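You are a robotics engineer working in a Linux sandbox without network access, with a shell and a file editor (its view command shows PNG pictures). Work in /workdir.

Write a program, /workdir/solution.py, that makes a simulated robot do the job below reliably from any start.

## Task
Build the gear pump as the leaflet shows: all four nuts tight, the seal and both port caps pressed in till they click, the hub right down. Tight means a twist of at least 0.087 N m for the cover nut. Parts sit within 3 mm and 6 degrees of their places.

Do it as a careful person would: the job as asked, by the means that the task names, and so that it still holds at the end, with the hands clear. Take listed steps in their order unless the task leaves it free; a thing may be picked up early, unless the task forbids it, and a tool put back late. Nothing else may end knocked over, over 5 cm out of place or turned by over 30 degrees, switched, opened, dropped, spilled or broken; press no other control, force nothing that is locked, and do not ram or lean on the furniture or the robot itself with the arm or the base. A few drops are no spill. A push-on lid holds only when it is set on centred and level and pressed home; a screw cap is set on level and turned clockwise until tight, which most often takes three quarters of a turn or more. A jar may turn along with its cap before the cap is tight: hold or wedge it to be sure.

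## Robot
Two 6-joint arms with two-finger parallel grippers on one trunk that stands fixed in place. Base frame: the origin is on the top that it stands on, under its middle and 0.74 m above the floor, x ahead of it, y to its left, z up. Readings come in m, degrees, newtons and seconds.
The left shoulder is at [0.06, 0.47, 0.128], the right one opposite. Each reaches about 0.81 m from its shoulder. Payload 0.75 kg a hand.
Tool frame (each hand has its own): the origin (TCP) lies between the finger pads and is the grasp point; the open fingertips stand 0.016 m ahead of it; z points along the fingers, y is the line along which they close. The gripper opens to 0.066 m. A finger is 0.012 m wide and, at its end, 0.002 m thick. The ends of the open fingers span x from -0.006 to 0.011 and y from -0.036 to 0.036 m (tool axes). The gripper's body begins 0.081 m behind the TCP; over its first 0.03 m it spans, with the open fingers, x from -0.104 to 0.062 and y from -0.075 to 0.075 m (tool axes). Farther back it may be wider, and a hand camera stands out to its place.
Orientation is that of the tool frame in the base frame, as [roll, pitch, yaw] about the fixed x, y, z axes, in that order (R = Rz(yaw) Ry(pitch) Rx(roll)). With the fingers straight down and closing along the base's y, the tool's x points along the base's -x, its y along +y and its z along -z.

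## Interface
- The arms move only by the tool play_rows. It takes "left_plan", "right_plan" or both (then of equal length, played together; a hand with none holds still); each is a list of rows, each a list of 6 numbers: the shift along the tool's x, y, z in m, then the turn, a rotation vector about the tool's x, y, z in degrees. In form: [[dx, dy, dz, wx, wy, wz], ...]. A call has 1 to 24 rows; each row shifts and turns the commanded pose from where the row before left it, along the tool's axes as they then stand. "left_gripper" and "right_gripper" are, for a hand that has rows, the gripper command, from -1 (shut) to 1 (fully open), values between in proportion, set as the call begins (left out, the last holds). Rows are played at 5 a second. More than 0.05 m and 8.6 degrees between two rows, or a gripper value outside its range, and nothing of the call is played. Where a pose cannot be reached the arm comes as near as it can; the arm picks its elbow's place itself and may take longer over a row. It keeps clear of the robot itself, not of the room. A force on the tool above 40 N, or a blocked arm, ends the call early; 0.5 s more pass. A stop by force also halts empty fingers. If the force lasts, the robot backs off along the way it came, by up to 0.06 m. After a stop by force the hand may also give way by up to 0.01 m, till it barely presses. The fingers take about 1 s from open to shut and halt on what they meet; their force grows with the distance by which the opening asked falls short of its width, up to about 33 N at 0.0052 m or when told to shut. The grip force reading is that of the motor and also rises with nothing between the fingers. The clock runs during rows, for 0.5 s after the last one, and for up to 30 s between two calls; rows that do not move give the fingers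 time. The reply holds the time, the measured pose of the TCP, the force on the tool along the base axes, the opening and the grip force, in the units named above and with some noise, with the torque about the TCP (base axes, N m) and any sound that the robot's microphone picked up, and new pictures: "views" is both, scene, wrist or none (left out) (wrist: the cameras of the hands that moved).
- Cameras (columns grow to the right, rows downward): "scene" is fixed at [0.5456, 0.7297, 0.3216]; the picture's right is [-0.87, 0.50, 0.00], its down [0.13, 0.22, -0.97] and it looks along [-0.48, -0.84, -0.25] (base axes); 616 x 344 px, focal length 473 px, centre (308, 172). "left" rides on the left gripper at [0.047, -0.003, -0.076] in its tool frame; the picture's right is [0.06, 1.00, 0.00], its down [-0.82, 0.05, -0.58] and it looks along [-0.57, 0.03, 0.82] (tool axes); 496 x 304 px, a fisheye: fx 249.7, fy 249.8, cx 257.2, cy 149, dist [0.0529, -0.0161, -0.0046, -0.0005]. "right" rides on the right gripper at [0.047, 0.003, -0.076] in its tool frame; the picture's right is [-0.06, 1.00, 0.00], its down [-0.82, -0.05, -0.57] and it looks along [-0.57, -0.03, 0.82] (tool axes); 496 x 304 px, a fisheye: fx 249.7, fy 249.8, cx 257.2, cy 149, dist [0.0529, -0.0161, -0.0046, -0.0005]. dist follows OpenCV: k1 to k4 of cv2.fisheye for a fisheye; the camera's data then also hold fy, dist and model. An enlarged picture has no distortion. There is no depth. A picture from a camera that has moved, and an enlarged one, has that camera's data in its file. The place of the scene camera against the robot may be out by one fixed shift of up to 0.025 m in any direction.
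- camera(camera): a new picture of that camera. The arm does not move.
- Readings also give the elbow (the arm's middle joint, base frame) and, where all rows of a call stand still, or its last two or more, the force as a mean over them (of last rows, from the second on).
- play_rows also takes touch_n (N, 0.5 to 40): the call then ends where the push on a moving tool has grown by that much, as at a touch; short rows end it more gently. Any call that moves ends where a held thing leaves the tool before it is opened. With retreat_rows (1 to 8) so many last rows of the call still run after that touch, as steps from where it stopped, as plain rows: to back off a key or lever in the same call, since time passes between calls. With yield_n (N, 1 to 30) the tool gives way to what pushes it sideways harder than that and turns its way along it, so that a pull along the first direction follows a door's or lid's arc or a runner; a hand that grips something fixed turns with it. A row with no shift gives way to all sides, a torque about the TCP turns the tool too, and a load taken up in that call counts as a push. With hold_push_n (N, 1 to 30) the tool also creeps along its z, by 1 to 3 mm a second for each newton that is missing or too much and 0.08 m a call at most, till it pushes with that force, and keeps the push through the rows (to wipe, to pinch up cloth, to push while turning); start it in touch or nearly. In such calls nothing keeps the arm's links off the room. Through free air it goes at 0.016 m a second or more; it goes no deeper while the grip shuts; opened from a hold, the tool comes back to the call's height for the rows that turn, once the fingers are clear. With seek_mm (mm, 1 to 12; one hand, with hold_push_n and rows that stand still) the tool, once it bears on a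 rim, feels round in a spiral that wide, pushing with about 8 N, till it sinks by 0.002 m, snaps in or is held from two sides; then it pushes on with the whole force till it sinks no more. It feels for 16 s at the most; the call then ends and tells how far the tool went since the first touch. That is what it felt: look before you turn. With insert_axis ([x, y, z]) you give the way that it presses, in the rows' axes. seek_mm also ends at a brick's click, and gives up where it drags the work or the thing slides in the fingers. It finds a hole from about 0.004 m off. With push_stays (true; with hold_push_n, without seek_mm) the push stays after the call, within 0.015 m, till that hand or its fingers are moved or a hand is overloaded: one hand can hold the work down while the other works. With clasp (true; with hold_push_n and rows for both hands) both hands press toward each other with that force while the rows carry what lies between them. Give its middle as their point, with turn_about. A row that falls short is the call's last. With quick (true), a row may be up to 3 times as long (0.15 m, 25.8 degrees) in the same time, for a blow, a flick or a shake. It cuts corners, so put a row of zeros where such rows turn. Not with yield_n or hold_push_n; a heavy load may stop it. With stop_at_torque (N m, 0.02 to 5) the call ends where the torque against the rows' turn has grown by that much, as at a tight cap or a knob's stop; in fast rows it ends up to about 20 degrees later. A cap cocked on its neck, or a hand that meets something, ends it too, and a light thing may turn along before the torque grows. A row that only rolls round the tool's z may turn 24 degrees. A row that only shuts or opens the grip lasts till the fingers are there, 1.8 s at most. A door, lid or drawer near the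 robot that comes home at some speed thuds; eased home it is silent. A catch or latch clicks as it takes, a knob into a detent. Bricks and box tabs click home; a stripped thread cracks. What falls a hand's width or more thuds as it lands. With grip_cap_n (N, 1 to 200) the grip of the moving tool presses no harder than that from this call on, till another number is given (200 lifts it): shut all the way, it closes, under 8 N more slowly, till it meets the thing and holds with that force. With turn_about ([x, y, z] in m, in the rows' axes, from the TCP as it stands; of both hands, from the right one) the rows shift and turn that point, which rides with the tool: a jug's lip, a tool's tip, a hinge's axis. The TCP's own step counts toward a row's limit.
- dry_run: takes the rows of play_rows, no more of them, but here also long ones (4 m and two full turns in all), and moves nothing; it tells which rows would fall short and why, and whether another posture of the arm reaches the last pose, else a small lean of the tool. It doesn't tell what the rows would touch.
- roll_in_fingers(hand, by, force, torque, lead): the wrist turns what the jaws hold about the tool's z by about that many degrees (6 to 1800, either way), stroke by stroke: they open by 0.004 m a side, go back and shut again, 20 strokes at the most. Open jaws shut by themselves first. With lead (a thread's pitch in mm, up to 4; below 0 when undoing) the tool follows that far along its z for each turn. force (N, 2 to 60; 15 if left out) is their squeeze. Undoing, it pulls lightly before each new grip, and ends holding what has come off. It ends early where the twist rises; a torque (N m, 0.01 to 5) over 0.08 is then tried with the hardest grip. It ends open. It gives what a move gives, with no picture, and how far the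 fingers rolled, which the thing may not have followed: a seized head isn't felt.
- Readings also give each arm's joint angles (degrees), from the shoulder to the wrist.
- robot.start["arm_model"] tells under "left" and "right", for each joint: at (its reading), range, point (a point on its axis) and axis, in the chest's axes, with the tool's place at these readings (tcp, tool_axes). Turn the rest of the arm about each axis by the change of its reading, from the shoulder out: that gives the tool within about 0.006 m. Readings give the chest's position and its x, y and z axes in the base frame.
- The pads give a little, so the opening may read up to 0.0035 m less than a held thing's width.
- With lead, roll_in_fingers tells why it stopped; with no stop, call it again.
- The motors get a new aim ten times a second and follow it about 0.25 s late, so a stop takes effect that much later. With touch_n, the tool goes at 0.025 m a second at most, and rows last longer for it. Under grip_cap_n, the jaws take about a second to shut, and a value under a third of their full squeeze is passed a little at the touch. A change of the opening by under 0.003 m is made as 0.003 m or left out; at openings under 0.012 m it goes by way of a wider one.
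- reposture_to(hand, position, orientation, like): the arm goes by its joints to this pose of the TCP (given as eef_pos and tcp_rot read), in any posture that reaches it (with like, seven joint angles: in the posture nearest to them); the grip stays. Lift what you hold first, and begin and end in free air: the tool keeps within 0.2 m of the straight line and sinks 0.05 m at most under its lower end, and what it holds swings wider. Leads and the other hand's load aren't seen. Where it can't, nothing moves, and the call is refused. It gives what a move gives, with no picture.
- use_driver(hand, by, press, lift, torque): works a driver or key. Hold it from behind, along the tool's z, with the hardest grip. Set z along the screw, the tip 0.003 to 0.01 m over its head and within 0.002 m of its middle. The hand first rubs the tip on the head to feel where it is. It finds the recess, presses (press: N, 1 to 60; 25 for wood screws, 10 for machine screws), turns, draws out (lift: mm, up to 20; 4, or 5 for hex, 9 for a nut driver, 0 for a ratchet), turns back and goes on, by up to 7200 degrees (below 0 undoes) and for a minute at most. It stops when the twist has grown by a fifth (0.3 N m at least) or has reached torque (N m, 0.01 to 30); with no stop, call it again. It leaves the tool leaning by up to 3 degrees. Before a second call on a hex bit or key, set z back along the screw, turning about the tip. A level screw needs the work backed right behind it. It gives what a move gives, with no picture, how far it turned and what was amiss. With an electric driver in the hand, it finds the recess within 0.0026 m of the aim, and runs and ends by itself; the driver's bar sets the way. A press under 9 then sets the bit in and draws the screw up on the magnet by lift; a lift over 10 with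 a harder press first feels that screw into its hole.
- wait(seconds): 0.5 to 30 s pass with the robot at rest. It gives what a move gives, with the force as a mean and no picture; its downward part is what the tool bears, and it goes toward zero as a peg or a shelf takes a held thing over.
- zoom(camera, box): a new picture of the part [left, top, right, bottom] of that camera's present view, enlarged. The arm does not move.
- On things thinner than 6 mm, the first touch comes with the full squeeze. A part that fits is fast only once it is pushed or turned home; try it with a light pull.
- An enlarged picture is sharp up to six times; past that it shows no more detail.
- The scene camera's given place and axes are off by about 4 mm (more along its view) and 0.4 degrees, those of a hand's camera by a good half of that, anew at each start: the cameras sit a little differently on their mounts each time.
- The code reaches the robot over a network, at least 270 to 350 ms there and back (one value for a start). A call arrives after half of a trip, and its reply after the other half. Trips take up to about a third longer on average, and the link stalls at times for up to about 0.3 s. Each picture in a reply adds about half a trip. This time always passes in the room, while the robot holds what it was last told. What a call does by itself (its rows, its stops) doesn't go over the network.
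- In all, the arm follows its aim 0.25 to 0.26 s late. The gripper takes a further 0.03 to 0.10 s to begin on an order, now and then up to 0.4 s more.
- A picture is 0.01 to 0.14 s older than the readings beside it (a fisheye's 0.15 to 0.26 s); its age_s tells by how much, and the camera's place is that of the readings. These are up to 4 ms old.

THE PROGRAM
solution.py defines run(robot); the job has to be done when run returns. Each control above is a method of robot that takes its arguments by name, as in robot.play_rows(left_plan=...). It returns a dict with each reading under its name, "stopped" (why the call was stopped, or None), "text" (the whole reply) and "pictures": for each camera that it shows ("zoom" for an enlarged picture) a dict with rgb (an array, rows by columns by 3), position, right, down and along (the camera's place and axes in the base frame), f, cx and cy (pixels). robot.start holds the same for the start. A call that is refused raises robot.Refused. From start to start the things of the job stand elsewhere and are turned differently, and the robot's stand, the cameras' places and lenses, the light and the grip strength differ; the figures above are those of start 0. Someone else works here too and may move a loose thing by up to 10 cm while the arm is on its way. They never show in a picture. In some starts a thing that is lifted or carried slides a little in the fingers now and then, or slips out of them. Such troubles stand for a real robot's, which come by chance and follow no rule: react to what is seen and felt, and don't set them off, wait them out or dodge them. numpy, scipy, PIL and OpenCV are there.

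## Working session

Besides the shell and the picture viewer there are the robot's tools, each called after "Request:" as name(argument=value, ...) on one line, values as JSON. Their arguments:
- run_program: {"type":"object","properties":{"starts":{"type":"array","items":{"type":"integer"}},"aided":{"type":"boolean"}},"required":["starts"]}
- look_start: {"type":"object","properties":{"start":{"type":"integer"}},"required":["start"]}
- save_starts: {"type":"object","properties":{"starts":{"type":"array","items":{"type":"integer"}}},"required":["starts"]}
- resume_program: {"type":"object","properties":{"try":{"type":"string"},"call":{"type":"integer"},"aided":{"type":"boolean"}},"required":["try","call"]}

Start 0 reads:
clock: 0.0
left_eef_pos: [0.2925, 0.342, 0.3186]
left_tcp_rot: [179.4, -0.9, 179.9]
left_force: [-0.1, -0.5, -0.5]
left_wrist_torque: [0.0, -0.03, -0.02]
left_gripper_width: 0.066
left_grasp_force: 0.0
left_joint angles: [28.9, -14.7, 0.0, 88.3, -0.1, 107.5, 28.8]
left_elbow: [0.044, 0.479, 0.4332]
right_eef_pos: [0.3946, -0.4699, 0.2022]
right_tcp_rot: [-179.9, -1.1, -179.6]
right_force: [0.0, 0.2, -0.5]
right_wrist_torque: [0.02, 0.0, 0.0]
right_gripper_width: 0.066
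right_grasp_force: 0.0
right_joint angles: [0.1, -3.7, 0.0, 99.3, -0.1, 85.6, -0.3]
right_elbow: [0.1, -0.4701, 0.431]
chest position: [-0.0, 0.0, 0.128]
chest axes: [[1.0, 0.0, 0.0], [0.0, 1.0, 0.0], [0.0, 0.0, 1.0]]
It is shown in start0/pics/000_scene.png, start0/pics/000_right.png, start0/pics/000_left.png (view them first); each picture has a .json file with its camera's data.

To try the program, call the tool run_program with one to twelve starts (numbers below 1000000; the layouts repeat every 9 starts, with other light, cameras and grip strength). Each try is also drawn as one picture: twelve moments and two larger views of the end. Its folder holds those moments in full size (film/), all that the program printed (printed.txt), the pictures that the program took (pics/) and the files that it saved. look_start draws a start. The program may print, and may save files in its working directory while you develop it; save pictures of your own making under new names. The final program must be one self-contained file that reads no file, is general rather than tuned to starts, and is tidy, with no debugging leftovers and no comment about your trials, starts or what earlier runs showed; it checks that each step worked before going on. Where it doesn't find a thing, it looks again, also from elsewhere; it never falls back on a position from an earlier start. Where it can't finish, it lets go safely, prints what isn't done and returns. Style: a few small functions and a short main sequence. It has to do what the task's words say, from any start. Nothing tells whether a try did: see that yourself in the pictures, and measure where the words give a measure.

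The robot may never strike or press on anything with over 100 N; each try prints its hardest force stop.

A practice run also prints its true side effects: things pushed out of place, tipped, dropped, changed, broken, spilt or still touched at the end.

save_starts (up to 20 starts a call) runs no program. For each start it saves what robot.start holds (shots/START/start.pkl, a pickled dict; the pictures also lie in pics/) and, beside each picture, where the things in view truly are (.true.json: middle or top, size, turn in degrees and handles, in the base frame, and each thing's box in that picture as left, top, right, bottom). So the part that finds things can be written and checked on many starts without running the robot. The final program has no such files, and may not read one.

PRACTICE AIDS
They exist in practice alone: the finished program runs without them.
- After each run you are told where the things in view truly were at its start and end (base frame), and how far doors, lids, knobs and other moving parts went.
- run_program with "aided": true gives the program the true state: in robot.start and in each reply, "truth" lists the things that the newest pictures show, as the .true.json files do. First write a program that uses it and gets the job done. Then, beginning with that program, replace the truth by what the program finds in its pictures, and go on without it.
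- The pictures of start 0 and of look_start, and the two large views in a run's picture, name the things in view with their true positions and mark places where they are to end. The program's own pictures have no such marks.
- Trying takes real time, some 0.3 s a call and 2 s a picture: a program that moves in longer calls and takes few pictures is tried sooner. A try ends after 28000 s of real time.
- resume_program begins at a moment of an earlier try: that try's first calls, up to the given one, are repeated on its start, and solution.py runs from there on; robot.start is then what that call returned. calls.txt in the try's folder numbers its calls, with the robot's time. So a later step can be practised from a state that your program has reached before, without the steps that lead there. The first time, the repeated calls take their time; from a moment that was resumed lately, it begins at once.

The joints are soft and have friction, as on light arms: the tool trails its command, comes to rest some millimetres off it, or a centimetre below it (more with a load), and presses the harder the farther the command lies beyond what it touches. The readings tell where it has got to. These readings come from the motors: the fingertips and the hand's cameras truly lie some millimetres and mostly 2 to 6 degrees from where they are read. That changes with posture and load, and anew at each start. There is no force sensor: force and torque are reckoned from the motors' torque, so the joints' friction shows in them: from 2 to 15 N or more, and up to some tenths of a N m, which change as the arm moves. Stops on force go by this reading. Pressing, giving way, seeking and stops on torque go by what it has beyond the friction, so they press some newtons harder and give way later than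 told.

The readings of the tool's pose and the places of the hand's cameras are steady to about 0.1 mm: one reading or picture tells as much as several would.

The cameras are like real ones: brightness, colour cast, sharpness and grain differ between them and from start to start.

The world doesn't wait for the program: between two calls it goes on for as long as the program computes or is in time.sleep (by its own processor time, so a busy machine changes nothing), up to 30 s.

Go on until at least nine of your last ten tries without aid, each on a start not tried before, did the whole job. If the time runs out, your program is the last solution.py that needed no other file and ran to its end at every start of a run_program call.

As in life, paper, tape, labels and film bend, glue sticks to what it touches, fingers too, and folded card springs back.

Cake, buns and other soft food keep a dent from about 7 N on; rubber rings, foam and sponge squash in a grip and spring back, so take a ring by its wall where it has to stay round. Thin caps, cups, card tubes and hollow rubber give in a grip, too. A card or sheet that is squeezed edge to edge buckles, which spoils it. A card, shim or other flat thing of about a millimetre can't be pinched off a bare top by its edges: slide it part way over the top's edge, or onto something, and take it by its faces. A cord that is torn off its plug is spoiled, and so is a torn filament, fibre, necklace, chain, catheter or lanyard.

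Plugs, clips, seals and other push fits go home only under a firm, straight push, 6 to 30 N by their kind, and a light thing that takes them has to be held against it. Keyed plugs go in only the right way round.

```bash
cd /workdir; ls -laR . | head -50; cat start0/pics/*.json; nproc; free -g; python3 -V
```

```text
.:
total 16
drwxr-xr-x  4 agent agent 4096 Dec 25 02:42 .
drwxr-xr-x 22 root  root  4096 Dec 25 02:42 ..
drwxr-xr-x  2 agent agent 4096 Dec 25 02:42 pics
drwxr-xr-x  3 agent agent 4096 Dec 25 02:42 start0

./pics:
total 8
drwxr-xr-x 2 agent agent 4096 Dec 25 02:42 .
drwxr-xr-x 4 agent agent 4096 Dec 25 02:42 ..

./start0:
total 12
drwxr-xr-x 3 agent agent 4096 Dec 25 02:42 .
drwxr-xr-x 4 agent agent 4096 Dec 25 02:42 ..
drwxr-xr-x 2 agent agent 4096 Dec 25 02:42 pics

./start0/pics:
total 776
drwxr-xr-x 2 agent agent   4096 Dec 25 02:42 .
drwxr-xr-x 3 agent agent   4096 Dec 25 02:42 ..
-rw-r--r-- 1 agent agent    275 Jan  1  1970 000_left.json
-rw-r--r-- 1 agent agent 232245 Jan  1  1970 000_left.png
-rw-r--r-- 1 agent agent    277 Jan  1  1970 000_right.json
-rw-r--r-- 1 agent agent 157470 Jan  1  1970 000_right.png
-rw-r--r-- 1 agent agent    196 Jan  1  1970 000_scene.json
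-rw-r--r-- 1 agent agent 377332 Jan  1  1970 000_scene.png
{"position": [0.247, 0.3383, 0.3944], "right": [-0.0579, 0.9982, 0.0109], "down": [0.8255, 0.0418, 0.5629], "along": [0.5614, 0.0416, -0.8264], "f": 249.7, "cx": 257.2, "cy": 149.0, "fy": 249.8, "dist": [0.0529, -0.0161, -0.0046, -0.0005], "model": "fisheye", "age_s": 0.245}{"position": [0.3503, -0.4673, 0.278], "right": [0.0536, 0.9986, -0.003], "down": [0.8283, -0.0427, 0.5587], "along": [0.5578, -0.0324, -0.8293], "f": 249.7, "cx": 257.2, "cy": 149.0, "fy": 249.8, "dist": [0.0529, -0.0161, -0.0046, -0.0005], "model": "fisheye", "age_s": 0.161}{"position": [0.5456, 0.7297, 0.3216], "right": [-0.8666, 0.499, 0.0], "down": [0.1258, 0.2184, -0.9677], "along": [-0.4829, -0.8386, -0.252], "f": 472.6, "cx": 308.0, "cy": 172.0, "age_s": 0.042}2
               total        used        free      shared  buff/cache   available
Mem:               3           0           3           0           0           3
Swap:              0           0           0
Python 3.13.15
```

View /workdir/start0/pics/000_scene.png

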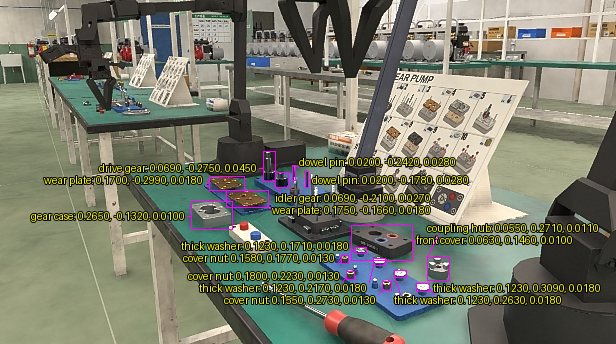

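View /workdir/start0/pics/000_right.png

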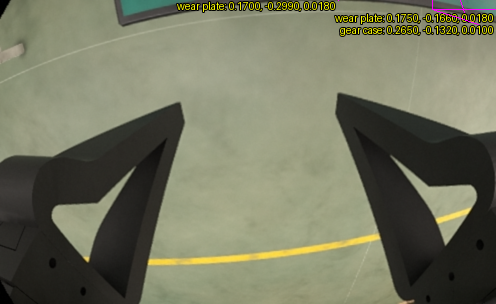

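View /workdir/start0/pics/000_left.png

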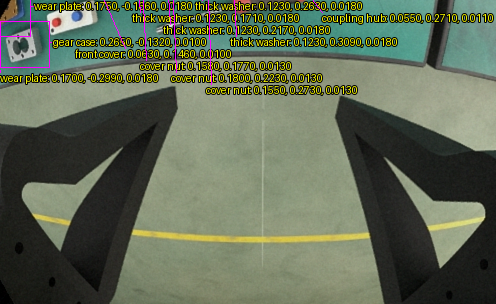

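Request:
save_starts(starts=[0,1,2,3,4,5,6,7,8])

```text
shots/0: start.pkl, pics/000_scene.true.json, pics/000_right.true.json, pics/000_left.true.json
shots/1: start.pkl, pics/000_scene.true.json, pics/000_right.true.json, pics/000_left.true.json
shots/2: start.pkl, pics/000_scene.true.json, pics/000_right.true.json, pics/000_left.true.json
shots/3: start.pkl, pics/000_scene.true.json, pics/000_right.true.json, pics/000_left.true.json
shots/4: start.pkl, pics/000_scene.true.json, pics/000_right.true.json, pics/000_left.true.json
shots/5: start.pkl, pics/000_scene.true.json, pics/000_right.true.json, pics/000_left.true.json
shots/6: start.pkl, pics/000_scene.true.json, pics/000_right.true.json, pics/000_left.true.json
shots/7: start.pkl, pics/000_scene.true.json, pics/000_right.true.json, pics/000_left.true.json
shots/8: start.pkl, pics/000_scene.true.json, pics/000_right.true.json, pics/000_left.true.json
```

Request:
look_start(start=1)

```text
clock: 0.0
left_eef_pos: [0.3275, 0.4796, 0.3442]
left_tcp_rot: [-179.8, -1.0, -179.9]
left_force: [-0.2, 0.2, 0.5]
left_wrist_torque: [0.02, 0.01, 0.0]
left_gripper_width: 0.066
left_grasp_force: 0.0
left_joint angles: [-2.2, -12.7, 0.0, 81.2, 0.2, 112.5, -2.1]
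left_elbow: [0.052, 0.4701, 0.434]
right_eef_pos: [0.3947, -0.4693, 0.2025]
right_tcp_rot: [179.9, -1.0, -179.7]
right_force: [-0.1, 0.2, -0.6]
right_wrist_torque: [0.0, 0.0, -0.02]
right_gripper_width: 0.066
right_grasp_force: 0.0
right_joint angles: [0.1, -3.7, 0.0, 99.3, 0.1, 85.5, -0.2]
right_elbow: [0.1, -0.4701, 0.4307]
chest position: [-0.0001, 0.0, 0.1279]
chest axes: [[1.0, 0.0, 0.0], [0.0, 1.0, 0.0], [0.0, 0.0, 1.0]]
pictures: runs/002_start1/pics/000_scene.png, runs/002_start1/pics/000_right.png, runs/002_start1/pics/000_left.png
```

```bash
cd /workdir; cat shots/0/pics/000_scene.true.json; echo; python3 -c "
import pickle
s=pickle.load(open('shots/0/start.pkl','rb'))
for k,v in s.items():
    if k=='pictures':
        for c,p in v.items(): print(c,{a:(b if a!='rgb' else b.shape) for a,b in p.items()})
    else: print(k,repr(v))
"; pip list 2>/dev/null
```

```text
{"time_s": 0.0, "things": [{"name": "drive gear", "centre": [0.069, -0.275, 0.045], "size": [0.03, 0.03, 0.081], "yaw": 90.0, "tilt": 0, "foot_top_z": [0.004, 0.085], "box": [263, 151, 275, 181]}, {"name": "idler gear", "centre": [0.069, -0.21, 0.027], "size": [0.03, 0.03, 0.046], "yaw": 90.0, "tilt": 0, "foot_top_z": [0.004, 0.05], "box": [275, 172, 288, 187]}, {"name": "dowel pin", "centre": [0.02, -0.242, 0.028], "size": [0.008, 0.008, 0.048], "yaw": 90.0, "tilt": 0, "foot_top_z": [0.004, 0.052], "box": [292, 165, 295, 180]}, {"name": "wear plate", "centre": [0.17, -0.299, 0.018], "size": [0.094, 0.056, 0.004], "yaw": 90.0, "tilt": 0, "foot_top_z": [0.016, 0.02], "box": [209, 176, 244, 190]}, {"name": "dowel pin", "centre": [0.02, -0.178, 0.028], "size": [0.008, 0.008, 0.048], "yaw": 90.0, "tilt": 0, "foot_top_z": [0.004, 0.052], "box": [305, 171, 308, 187]}, {"name": "wear plate", "centre": [0.175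, -0.166, 0.018], "size": [0.094, 0.056, 0.004], "yaw": 93.0, "tilt": 0, "foot_top_z": [0.016, 0.02], "box": [226, 190, 268, 207]}, {"name": "thick washer", "centre": [0.123, 0.171, 0.018], "size": [0.017, 0.017, 0.003], "yaw": 90.0, "tilt": 0, "foot_top_z": [0.016, 0.019], "box": [355, 247, 366, 253]}, {"name": "thick washer", "centre": [0.123, 0.217, 0.018], "size": [0.017, 0.017, 0.003], "yaw": 90.0, "tilt": 0, "foot_top_z": [0.016, 0.019], "box": [373, 258, 385, 265]}, {"name": "thick washer", "centre": [0.123, 0.263, 0.018], "size": [0.017, 0.017, 0.003], "yaw": 90.0, "tilt": 0, "foot_top_z": [0.016, 0.019], "box": [394, 270, 406, 277]}, {"name": "thick washer", "centre": [0.123, 0.309, 0.018], "size": [0.017, 0.017, 0.003], "yaw": 90.0, "tilt": 0, "foot_top_z": [0.016, 0.019], "box": [416, 283, 429, 291]}, {"name": "gear case", "centre": [0.265, -0.132, 0.01], "size": [0.094, 0.056, 0.02], "yaw": 88.0, "tilt": 0, "foot_top_z": [0.0, 0.02], "box": [191, 201, 232, 229]}, {"name": "front cover", "centre": [0.063, 0.146, 0.01], "size": [0.094, 0.056, 0.02], "yaw": 99.0, "tilt": 0, "foot_top_z": [0.0, 0.02], "box": [351, 225, 412, 260]}, {"name": "coupling hub", "centre": [0.055, 0.271, 0.011], "size": [0.03, 0.03, 0.022], "yaw": 113.0, "tilt": 0, "foot_top_z": [0.0, 0.022], "box": [427, 257, 449, 280]}, {"name": "cover nut", "centre": [0.158, 0.177, 0.013], "size": [0.01, 0.012, 0.009], "yaw": 84.0, "tilt": 0, "foot_top_z": [0.008, 0.017], "box": [341, 255, 348, 263]}, {"name": "cover nut", "centre": [0.18, 0.223, 0.013], "size": [0.01, 0.012, 0.009], "yaw": 81.0, "tilt": 0, "foot_top_z": [0.008, 0.017], "box": [346, 271, 354, 279]}, {"name": "cover nut", "centre": [0.155, 0.273, 0.013], "size": [0.01, 0.012, 0.009], "yaw": 91.0, "tilt": 0, "foot_top_z": [0.008, 0.017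], "box": [382, 281, 391, 290]}]}
stopped None
text 'clock: 0.0\nleft_eef_pos: [0.2925, 0.342, 0.3186]\nleft_tcp_rot: [179.4, -0.9, 179.9]\nleft_force: [-0.1, -0.5, -0.5]\nleft_wrist_torque: [0.0, -0.03, -0.02]\nleft_gripper_width: 0.066\nleft_grasp_force: 0.0\nleft_joint angles: [28.9, -14.7, 0.0, 88.3, -0.1, 107.5, 28.8]\nleft_elbow: [0.044, 0.479, 0.4332]\nright_eef_pos: [0.3946, -0.4699, 0.2022]\nright_tcp_rot: [-179.9, -1.1, -179.6]\nright_force: [0.0, 0.2, -0.5]\nright_wrist_torque: [0.02, 0.0, 0.0]\nright_gripper_width: 0.066\nright_grasp_force: 0.0\nright_joint angles: [0.1, -3.7, 0.0, 99.3, -0.1, 85.6, -0.3]\nright_elbow: [0.1, -0.4701, 0.431]\nchest position: [-0.0, 0.0, 0.128]\nchest axes: [[1.0, 0.0, 0.0], [0.0, 1.0, 0.0], [0.0, 0.0, 1.0]]'
clock 0.0
left_eef_pos [0.2925, 0.342, 0.3186]
left_tcp_rot [179.4, -0.9, 179.9]
left_force [-0.1, -0.5, -0.5]
left_wrist_torque [0.0, -0.03, -0.02]
left_gripper_width 0.066
left_grasp_force 0.0
left_joint angles [28.9, -14.7, 0.0, 88.3, -0.1, 107.5, 28.8]
left_elbow [0.044, 0.479, 0.4332]
right_eef_pos [0.3946, -0.4699, 0.2022]
right_tcp_rot [-179.9, -1.1, -179.6]
right_force [0.0, 0.2, -0.5]
right_wrist_torque [0.02, 0.0, 0.0]
right_gripper_width 0.066
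right_grasp_force 0.0
right_joint angles [0.1, -3.7, 0.0, 99.3, -0.1, 85.6, -0.3]
right_elbow [0.1, -0.4701, 0.431]
chest position [-0.0, 0.0, 0.128]
chest axes [[1.0, 0.0, 0.0], [0.0, 1.0, 0.0], [0.0, 0.0, 1.0]]
scene {'position': array([0.5456, 0.7297, 0.3216]), 'right': array([-0.8666,  0.499 ,  0.    ]), 'down': array([ 0.1258,  0.2184, -0.9677]), 'along': array([-0.4829, -0.8386, -0.252 ]), 'f': 472.6, 'cx': 308.0, 'cy': 172.0, 'age_s': 0.042, 'rgb': (344, 616, 3)}
right {'position': array([ 0.3503, -0.4673,  0.278 ]), 'right': array([ 0.0536,  0.9986, -0.003 ]), 'down': array([ 0.8283, -0.0427,  0.5587]), 'along': array([ 0.5578, -0.0324, -0.8293]), 'f': 249.7, 'cx': 257.2, 'cy': 149.0, 'fy': 249.8, 'dist': array([ 0.0529, -0.0161, -0.0046, -0.0005]), 'model': 'fisheye', 'age_s': 0.161, 'rgb': (304, 496, 3)}
left {'position': array([0.247 , 0.3383, 0.3944]), 'right': array([-0.0579,  0.9982,  0.0109]), 'down': array([0.8255, 0.0418, 0.5629]), 'along': array([ 0.5614,  0.0416, -0.8264]), 'f': 249.7, 'cx': 257.2, 'cy': 149.0, 'fy': 249.8, 'dist': array([ 0.0529, -0.0161, -0.0046, -0.0005]), 'model': 'fisheye', 'age_s': 0.245, 'rgb': (304, 496, 3)}
arm_model {'left': {'at': [28.91, -14.74, 0.0, 88.33, -0.07, 107.49, 28.78], 'range': [[-175.0, 175.0], [-104.0, 70.0], [0.0, 0.0], [2.0, 178.0], [-175.0, 175.0], [-105.0, 126.0], [-175.0, 175.0]], 'point': [[0.06, 0.47, -0.048], [0.06, 0.47, 0.0], [0.06, 0.47, 0.0], [0.0436, 0.4791, 0.3053], [0.2115, 0.3863, 0.3618], [0.2955, 0.34, 0.3901], [0.2939, 0.341, 0.2854]], 'axis': [[0.0, 0.0, -1.0], [0.4834, 0.8754, 0.0], [0.0, 0.0, 0.0], [0.4834, 0.8754, 0.0], [-0.8397, 0.4637, -0.2826], [0.4831, 0.8756, 0.0011], [0.0158, -0.01, 0.9998]], 'slides': [False, False, False, False, False, False, False], 'tcp': [0.2924, 0.342, 0.1904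], 'tool_axes': [[-0.9999, 0.001, 0.0151], [0.0011, 1.0, 0.01], [-0.0151, 0.01, -0.9998]]}, 'right': {'at': [0.1, -3.7, 0.0, 99.31, -0.13, 85.55, -0.34], 'range': [[-175.0, 175.0], [-104.0, 70.0], [0.0, 0.0], [2.0, 178.0], [-175.0, 175.0], [-105.0, 126.0], [-175.0, 175.0]], 'point': [[0.06, -0.47, -0.048], [0.06, -0.47, 0.0], [0.06, -0.47, 0.0], [0.1001, -0.4699, 0.3033], [0.2991, -0.4696, 0.2837], [0.3986, -0.4694, 0.2739], [0.3965, -0.4696, 0.1692]], 'axis': [[0.0, 0.0, 1.0], [-0.0018, 1.0, 0.0], [0.0, 0.0, 0.0], [-0.0018, 1.0, 0.0], [0.9952, 0.0018, -0.0978], [-0.002, 1.0, -0.0023], [-0.0203, -0.0023, -0.9998]], 'slides': [False, False, False, False, False, False, False], 'tcp': [0.3946, -0.4699, 0.0742], 'tool_axes': [[-0.9998, -0.0071, 0.0196], [-0.0071, 1.0, -0.0022], [-0.0195, -0.0023, -0.9998]]}}
```

View /workdir/runs/002_start1/pics/000_scene.png

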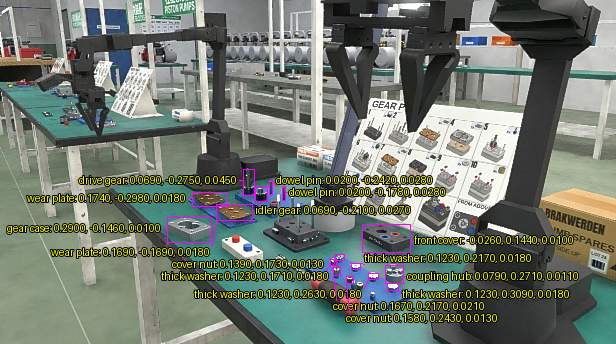

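```bash
cd /workdir; cat > solution.py <<'E'
import numpy as np, pickle
from PIL import Image
def run(robot):
    print(robot.start.get('truth'))
    boxes={'leafA':[365,65,445,135],'leafB':[425,65,505,135],'leafC':[365,120,445,190],'leafD':[425,120,505,190],'leafE':[400,165,490,230],
      'fix':[270,185,370,250],'rparts':[190,140,320,235],'lparts':[330,220,460,325],'all':[170,130,470,344]}
    for n,b in boxes.items():
        r=robot.zoom(camera='scene',box=b)
        p=r['pictures']['zoom']
        print(n,{k:(v if k!='rgb' else v.shape) for k,v in p.items()})
        print(r['text'])
        Image.fromarray(p['rgb']).save(n+'.png')
    print(r.get('truth'))
E
python3 -c "import numpy,scipy,cv2,PIL;print(numpy.__version__,scipy.__version__,cv2.__version__,PIL.__version__)"; python3 -c "import matplotlib" ; python3 -c "import mujoco"; which gcc g++ cc
```

```text
2.3.5 1.16.1 4.12.0 12.3.0Traceback (most recent call last):
  File "<string>", line 1, in <module>
    import matplotlib
ModuleNotFoundError: No module named 'matplotlib'
which: no gcc in (/usr/local/sbin:/usr/local/bin:/usr/sbin:/usr/bin:/sbin:/bin)
which: no g++ in (/usr/local/sbin:/usr/local/bin:/usr/sbin:/usr/bin:/sbin:/bin)
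which: no cc in (/usr/local/sbin:/usr/local/bin:/usr/sbin:/usr/bin:/sbin:/bin)
```

Request:
run_program(starts=[0], aided=true)

```text
start 0: the program ran to its end; ended at 5 s after 9 calls; force stops 0; side effects: none; picture: runs/003_start0/film.png
truly, at the start (base frame, m): drive gear middle [0.069, -0.275, 0.045], turned 90.0 degrees; idler gear middle [0.069, -0.21, 0.027], turned 90.0 degrees; dowel pin middle [0.02, -0.242, 0.028], turned 90.0 degrees; wear plate middle [0.17, -0.299, 0.018], turned 90.0 degrees; dowel pin middle [0.02, -0.178, 0.028], turned 90.0 degrees; wear plate middle [0.175, -0.166, 0.018], turned 93.0 degrees; thick washer middle [0.123, 0.171, 0.018], turned 90.0 degrees; thick washer middle [0.123, 0.217, 0.018], turned 90.0 degrees; thick washer middle [0.123, 0.263, 0.018], turned 90.0 degrees; thick washer middle [0.123, 0.309, 0.018], turned 90.0 degrees; gear case middle [0.265, -0.132, 0.01], turned 88.0 degrees; front cover middle [0.063, 0.146, 0.01], turned 99.0 degrees; coupling hub middle [0.055, 0.271, 0.011], turned 113.0 degrees; cover nut middle [0.158, 0.177, 0.013], turned 84.0 degrees; cover nut middle [0.18, 0.223, 0.013], turned 81.0 degrees; cover nut middle [0.155, 0.273, 0.013], turned 91.0 degrees
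truly, at the end (base frame, m): drive gear middle [0.069, -0.275, 0.045], turned 90.0 degrees; idler gear middle [0.069, -0.21, 0.027], turned 90.0 degrees; dowel pin middle [0.02, -0.242, 0.028], turned 90.0 degrees; wear plate middle [0.17, -0.299, 0.018], turned 90.0 degrees; dowel pin middle [0.02, -0.178, 0.028], turned 90.0 degrees; wear plate middle [0.175, -0.166, 0.018], turned 93.0 degrees; thick washer middle [0.123, 0.171, 0.018], turned 90.0 degrees; thick washer middle [0.123, 0.217, 0.018], turned 90.0 degrees; thick washer middle [0.123, 0.263, 0.018], turned 90.0 degrees; thick washer middle [0.123, 0.309, 0.018], turned 90.0 degrees; gear case middle [0.265, -0.132, 0.01], turned 88.0 degrees; front cover middle [0.063, 0.146, 0.01], turned 99.0 degrees; coupling hub middle [0.055, 0.271, 0.011], turned 113.0 degrees; cover nut middle [0.158, 0.177, 0.013], turned 84.0 degrees; cover nut middle [0.18, 0.223, 0.013], turned 81.0 degrees; cover nut middle [0.155, 0.273, 0.013], turned 91.0 degrees
ay([-0.8666,  0.499 ,  0.    ]), 'down': array([ 0.1258,  0.2184, -0.9677]), 'along': array([-0.4829, -0.8386, -0.252 ]), 'f': 759.6, 'cx': 288.7, 'cy': 67.5, 'age_s': 0.023, 'rgb': (344, 616, 3)}
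1.61 times; it has an f, cx and cy of its own
[{'name': 'drive gear', 'centre': [0.069, -0.275, 0.045], 'size': [0.03, 0.03, 0.081], 'yaw': 90.0, 'tilt': 0, 'foot_top_z': [0.004, 0.085]}, {'name': 'idler gear', 'centre': [0.069, -0.21, 0.027], 'size': [0.03, 0.03, 0.046], 'yaw': 90.0, 'tilt': 0, 'foot_top_z': [0.004, 0.05]}, {'name': 'dowel pin', 'centre': [0.02, -0.242, 0.028], 'size': [0.008, 0.008, 0.048], 'yaw': 90.0, 'tilt': 0, 'foot_top_z': [0.004, 0.052]}, {'name': 'wear plate', 'centre': [0.17, -0.299, 0.018], 'size': [0.094, 0.056, 0.004], 'yaw': 90.0, 'tilt': 0, 'foot_top_z': [0.016, 0.02]}, {'name': 'dowel pin', 'centre': [0.02, -0.178, 0.028], 'size': [0.008, 0.008, 0.048], 'yaw': 90.0, 'tilt': 0, 'foot_top_z': [0.004, 0.052]}, {'name': 'wear plate', 'centre': [0.175, -0.166, 0.018], 'size': [0.094, 0.056, 0.004], 'yaw': 93.0, 'tilt': 0, 'foot_top_z': [0.016, 0.02]}, {'name': 'thick washer', 'centre': [0.123, 0.171, 0.018], 'size': [0.017, 0.017, 0.003], 'yaw': 90.0, 'tilt': 0, 'foot_top_z': [0.016, 0.019]}, {'name': 'thick washer', 'centre': [0.123, 0.217, 0.018], 'size': [0.017, 0.017, 0.003], 'yaw': 90.0, 'tilt': 0, 'foot_top_z': [0.016, 0.019]}, {'name': 'thick washer', 'centre': [0.123, 0.263, 0.018], 'size': [0.017, 0.017, 0.003], 'yaw': 90.0, 'tilt': 0, 'foot_top_z': [0.016, 0.019]}, {'name': 'thick washer', 'centre': [0.123, 0.309, 0.018], 'size': [0.017, 0.017, 0.003], 'yaw': 90.0, 'tilt': 0, 'foot_top_z': [0.016, 0.019]}, {'name': 'gear case', 'centre': [0.265, -0.132, 0.01], 'size': [0.094, 0.056, 0.02], 'yaw': 88.0, 'tilt': 0, 'foot_top_z': [0.0, 0.02]}, {'name': 'front cover', 'centre': [0.063, 0.146, 0.01], 'size': [0.094, 0.056, 0.02], 'yaw': 99.0, 'tilt': 0, 'foot_top_z': [0.0, 0.02]}, {'name': 'coupling hub', 'centre': [0.055, 0.271, 0.011],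 'size': [0.03, 0.03, 0.022], 'yaw': 113.0, 'tilt': 0, 'foot_top_z': [0.0, 0.022]}, {'name': 'cover nut', 'centre': [0.158, 0.177, 0.013], 'size': [0.01, 0.012, 0.009], 'yaw': 84.0, 'tilt': 0, 'foot_top_z': [0.008, 0.017]}, {'name': 'cover nut', 'centre': [0.18, 0.223, 0.013], 'size': [0.01, 0.012, 0.009], 'yaw': 81.0, 'tilt': 0, 'foot_top_z': [0.008, 0.017]}, {'name': 'cover nut', 'centre': [0.155, 0.273, 0.013], 'size': [0.01, 0.012, 0.009], 'yaw': 91.0, 'tilt': 0, 'foot_top_z': [0.008, 0.017]}]
```

```bash
cd /workdir; ls -R runs/003_start0; cat runs/003_start0/calls.txt; head -c 5000 runs/003_start0/printed.txt | tail -c 2500
cd runs/003_start0; python3 -c "
from PIL import Image
ims=[Image.open(n+'.png') for n in ['leafA','leafB','leafC','leafD']]
print([i.size for i in ims])
"
```

```text
runs/003_start0:
all.png
calls.txt
film
film.png
fix.png
leafA.png
leafB.png
leafC.png
leafD.png
leafE.png
lparts.png
pics
printed.txt
rparts.png
solution.py

runs/003_start0/film:
00_0s.png
01_0s.png
02_0s.png
03_0s.png
04_0s.png
05_0s.png
06_5s.png
07_5s.png
08_5s.png
09_5s.png
10_5s.png
11_5s.png

runs/003_start0/pics:
000_left.json
000_left.png
000_right.json
000_right.png
000_scene.json
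000_scene.png
001_zoom.json
001_zoom.png
002_zoom.json
002_zoom.png
003_zoom.json
003_zoom.png
004_zoom.json
004_zoom.png
005_zoom.json
005_zoom.png
006_zoom.json
006_zoom.png
007_zoom.json
007_zoom.png
008_zoom.json
008_zoom.png
009_zoom.json
009_zoom.png
1 0.2 s zoom
2 0.8 s zoom
3 1.4 s zoom
4 1.9 s zoom
5 2.4 s zoom
6 3.0 s zoom
7 3.6 s zoom
8 4.2 s zoom
9 4.8 s zoom
rgb': (344, 616, 3)}
4.91 times; it has an f, cx and cy of its own
leafB {'position': array([0.5456, 0.7297, 0.3216]), 'right': array([-0.8666,  0.499 ,  0.    ]), 'down': array([ 0.1258,  0.2184, -0.9677]), 'along': array([-0.4829, -0.8386, -0.252 ]), 'f': 2322.3, 'cx': -463.5, 'cy': 525.8, 'age_s': 0.03, 'rgb': (344, 616, 3)}
4.91 times; it has an f, cx and cy of its own
leafC {'position': array([0.5456, 0.7297, 0.3216]), 'right': array([-0.8666,  0.499 ,  0.    ]), 'down': array([ 0.1258,  0.2184, -0.9677]), 'along': array([-0.4829, -0.8386, -0.252 ]), 'f': 2322.3, 'cx': -168.7, 'cy': 255.5, 'age_s': 0.022, 'rgb': (344, 616, 3)}
4.91 times; it has an f, cx and cy of its own
leafD {'position': array([0.5456, 0.7297, 0.3216]), 'right': array([-0.8666,  0.499 ,  0.    ]), 'down': array([ 0.1258,  0.2184, -0.9677]), 'along': array([-0.4829, -0.8386, -0.252 ]), 'f': 2322.3, 'cx': -463.5, 'cy': 255.5, 'age_s': 0.021, 'rgb': (344, 616, 3)}
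4.91 times; it has an f, cx and cy of its own
leafE {'position': array([0.5456, 0.7297, 0.3216]), 'right': array([-0.8666,  0.499 ,  0.    ]), 'down': array([ 0.1258,  0.2184, -0.9677]), 'along': array([-0.4829, -0.8386, -0.252 ]), 'f': 2501.0, 'cx': -417.0, 'cy': 37.0, 'age_s': 0.046, 'rgb': (344, 616, 3)}
5.29 times; it has an f, cx and cy of its own
fix {'position': array([0.5456, 0.7297, 0.3216]), 'right': array([-0.8666,  0.499 ,  0.    ]), 'down': array([ 0.1258,  0.2184, -0.9677]), 'along': array([-0.4829, -0.8386, -0.252 ]), 'f': 2501.0, 'cx': 244.5, 'cy': -68.8, 'age_s': 0.034, 'rgb': (344, 616, 3)}
5.29 times; it has an f, cx and cy of its own
rparts {'position': array([0.5456, 0.7297, 0.3216]), 'right': array([-0.8666,  0.499 ,  0.    ]), 'down': array([ 0.1258,  0.2184, -0.9677]), 'along': array([-0.4829, -0.8386, -0.252 ]), 'f': 1711.2, 'cx': 499.9, 'cy': 115.9, 'age_s': 0.039, 'rgb': (344, 616, 3)}
3.62 times; it has an f, cx and cy of its own
lparts {'position': array([0.5456, 0.7297, 0.3216]), 'right': array([-0.8666,  0.499 ,  0.    ]), 'down': array([ 0.1258,  0.2184, -0.9677]), 'along': array([-0.4829, -0.8386, -0.252 ]), 'f': 1548.2, 'cx': 23.0, 'cy': -157.3, 'age_s': 0.025, 'rgb': (344, 616, 3)}
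3.28 times; it has an f, cx and cy of its own
all {'position': array([0.5456, 0.7297, 0.3216]), 'right': array([-0.8666,  0.499 ,  0.    ]), 'down': array([ 0.1258,  0.2184, -0.9677]), 'along': array([-0.4829, -0.8386, -0.252 ]), 'f': 759.6, 'cx': 288.7, 'cy': 67.5, 'age_s': 0.023, 'rgb': (344, 616, 3)}
1.61 time[(616, 344), (616, 344), (616, 344), (616, 344)]
```

View /workdir/runs/003_start0/film.png

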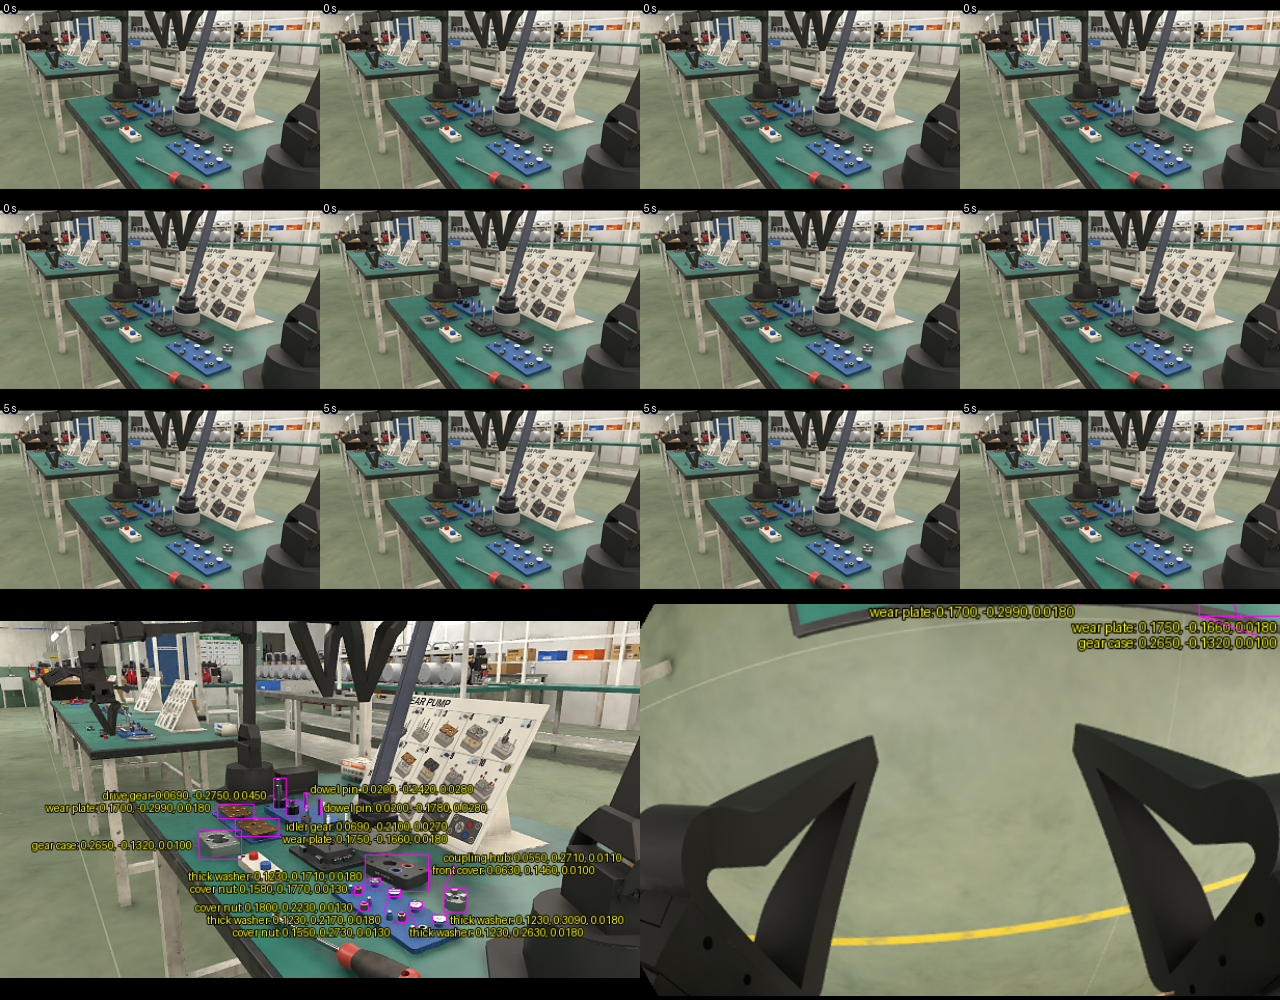

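```bash
cd /workdir; cat > mont.py <<'E'
import sys
from PIL import Image
def mont(files,out,cols=2,scale=1.0):
    ims=[Image.open(f).convert('RGB') if isinstance(f,str) else Image.fromarray(f) for f in files]
    ims=[i.resize((int(i.width*scale),int(i.height*scale)),Image.LANCZOS) for i in ims]
    w=max(i.width for i in ims);h=max(i.height for i in ims)
    rows=(len(ims)+cols-1)//cols
    M=Image.new('RGB',(w*cols,h*rows))
    for k,i in enumerate(ims): M.paste(i,((k%cols)*w,(k//cols)*h))
    M.save(out)
if __name__=='__main__':
    mont(sys.argv[4:],sys.argv[1],int(sys.argv[2]),float(sys.argv[3]))
E
cd runs/003_start0; python3 ../../mont.py /workdir/pics/a.png 2 1.4 leafA.png leafB.png leafC.png leafD.png;  python3 ../../mont.py /workdir/pics/b.png 2 1.4 leafE.png fix.png rparts.png lparts.png
```

```text
(no output)
```

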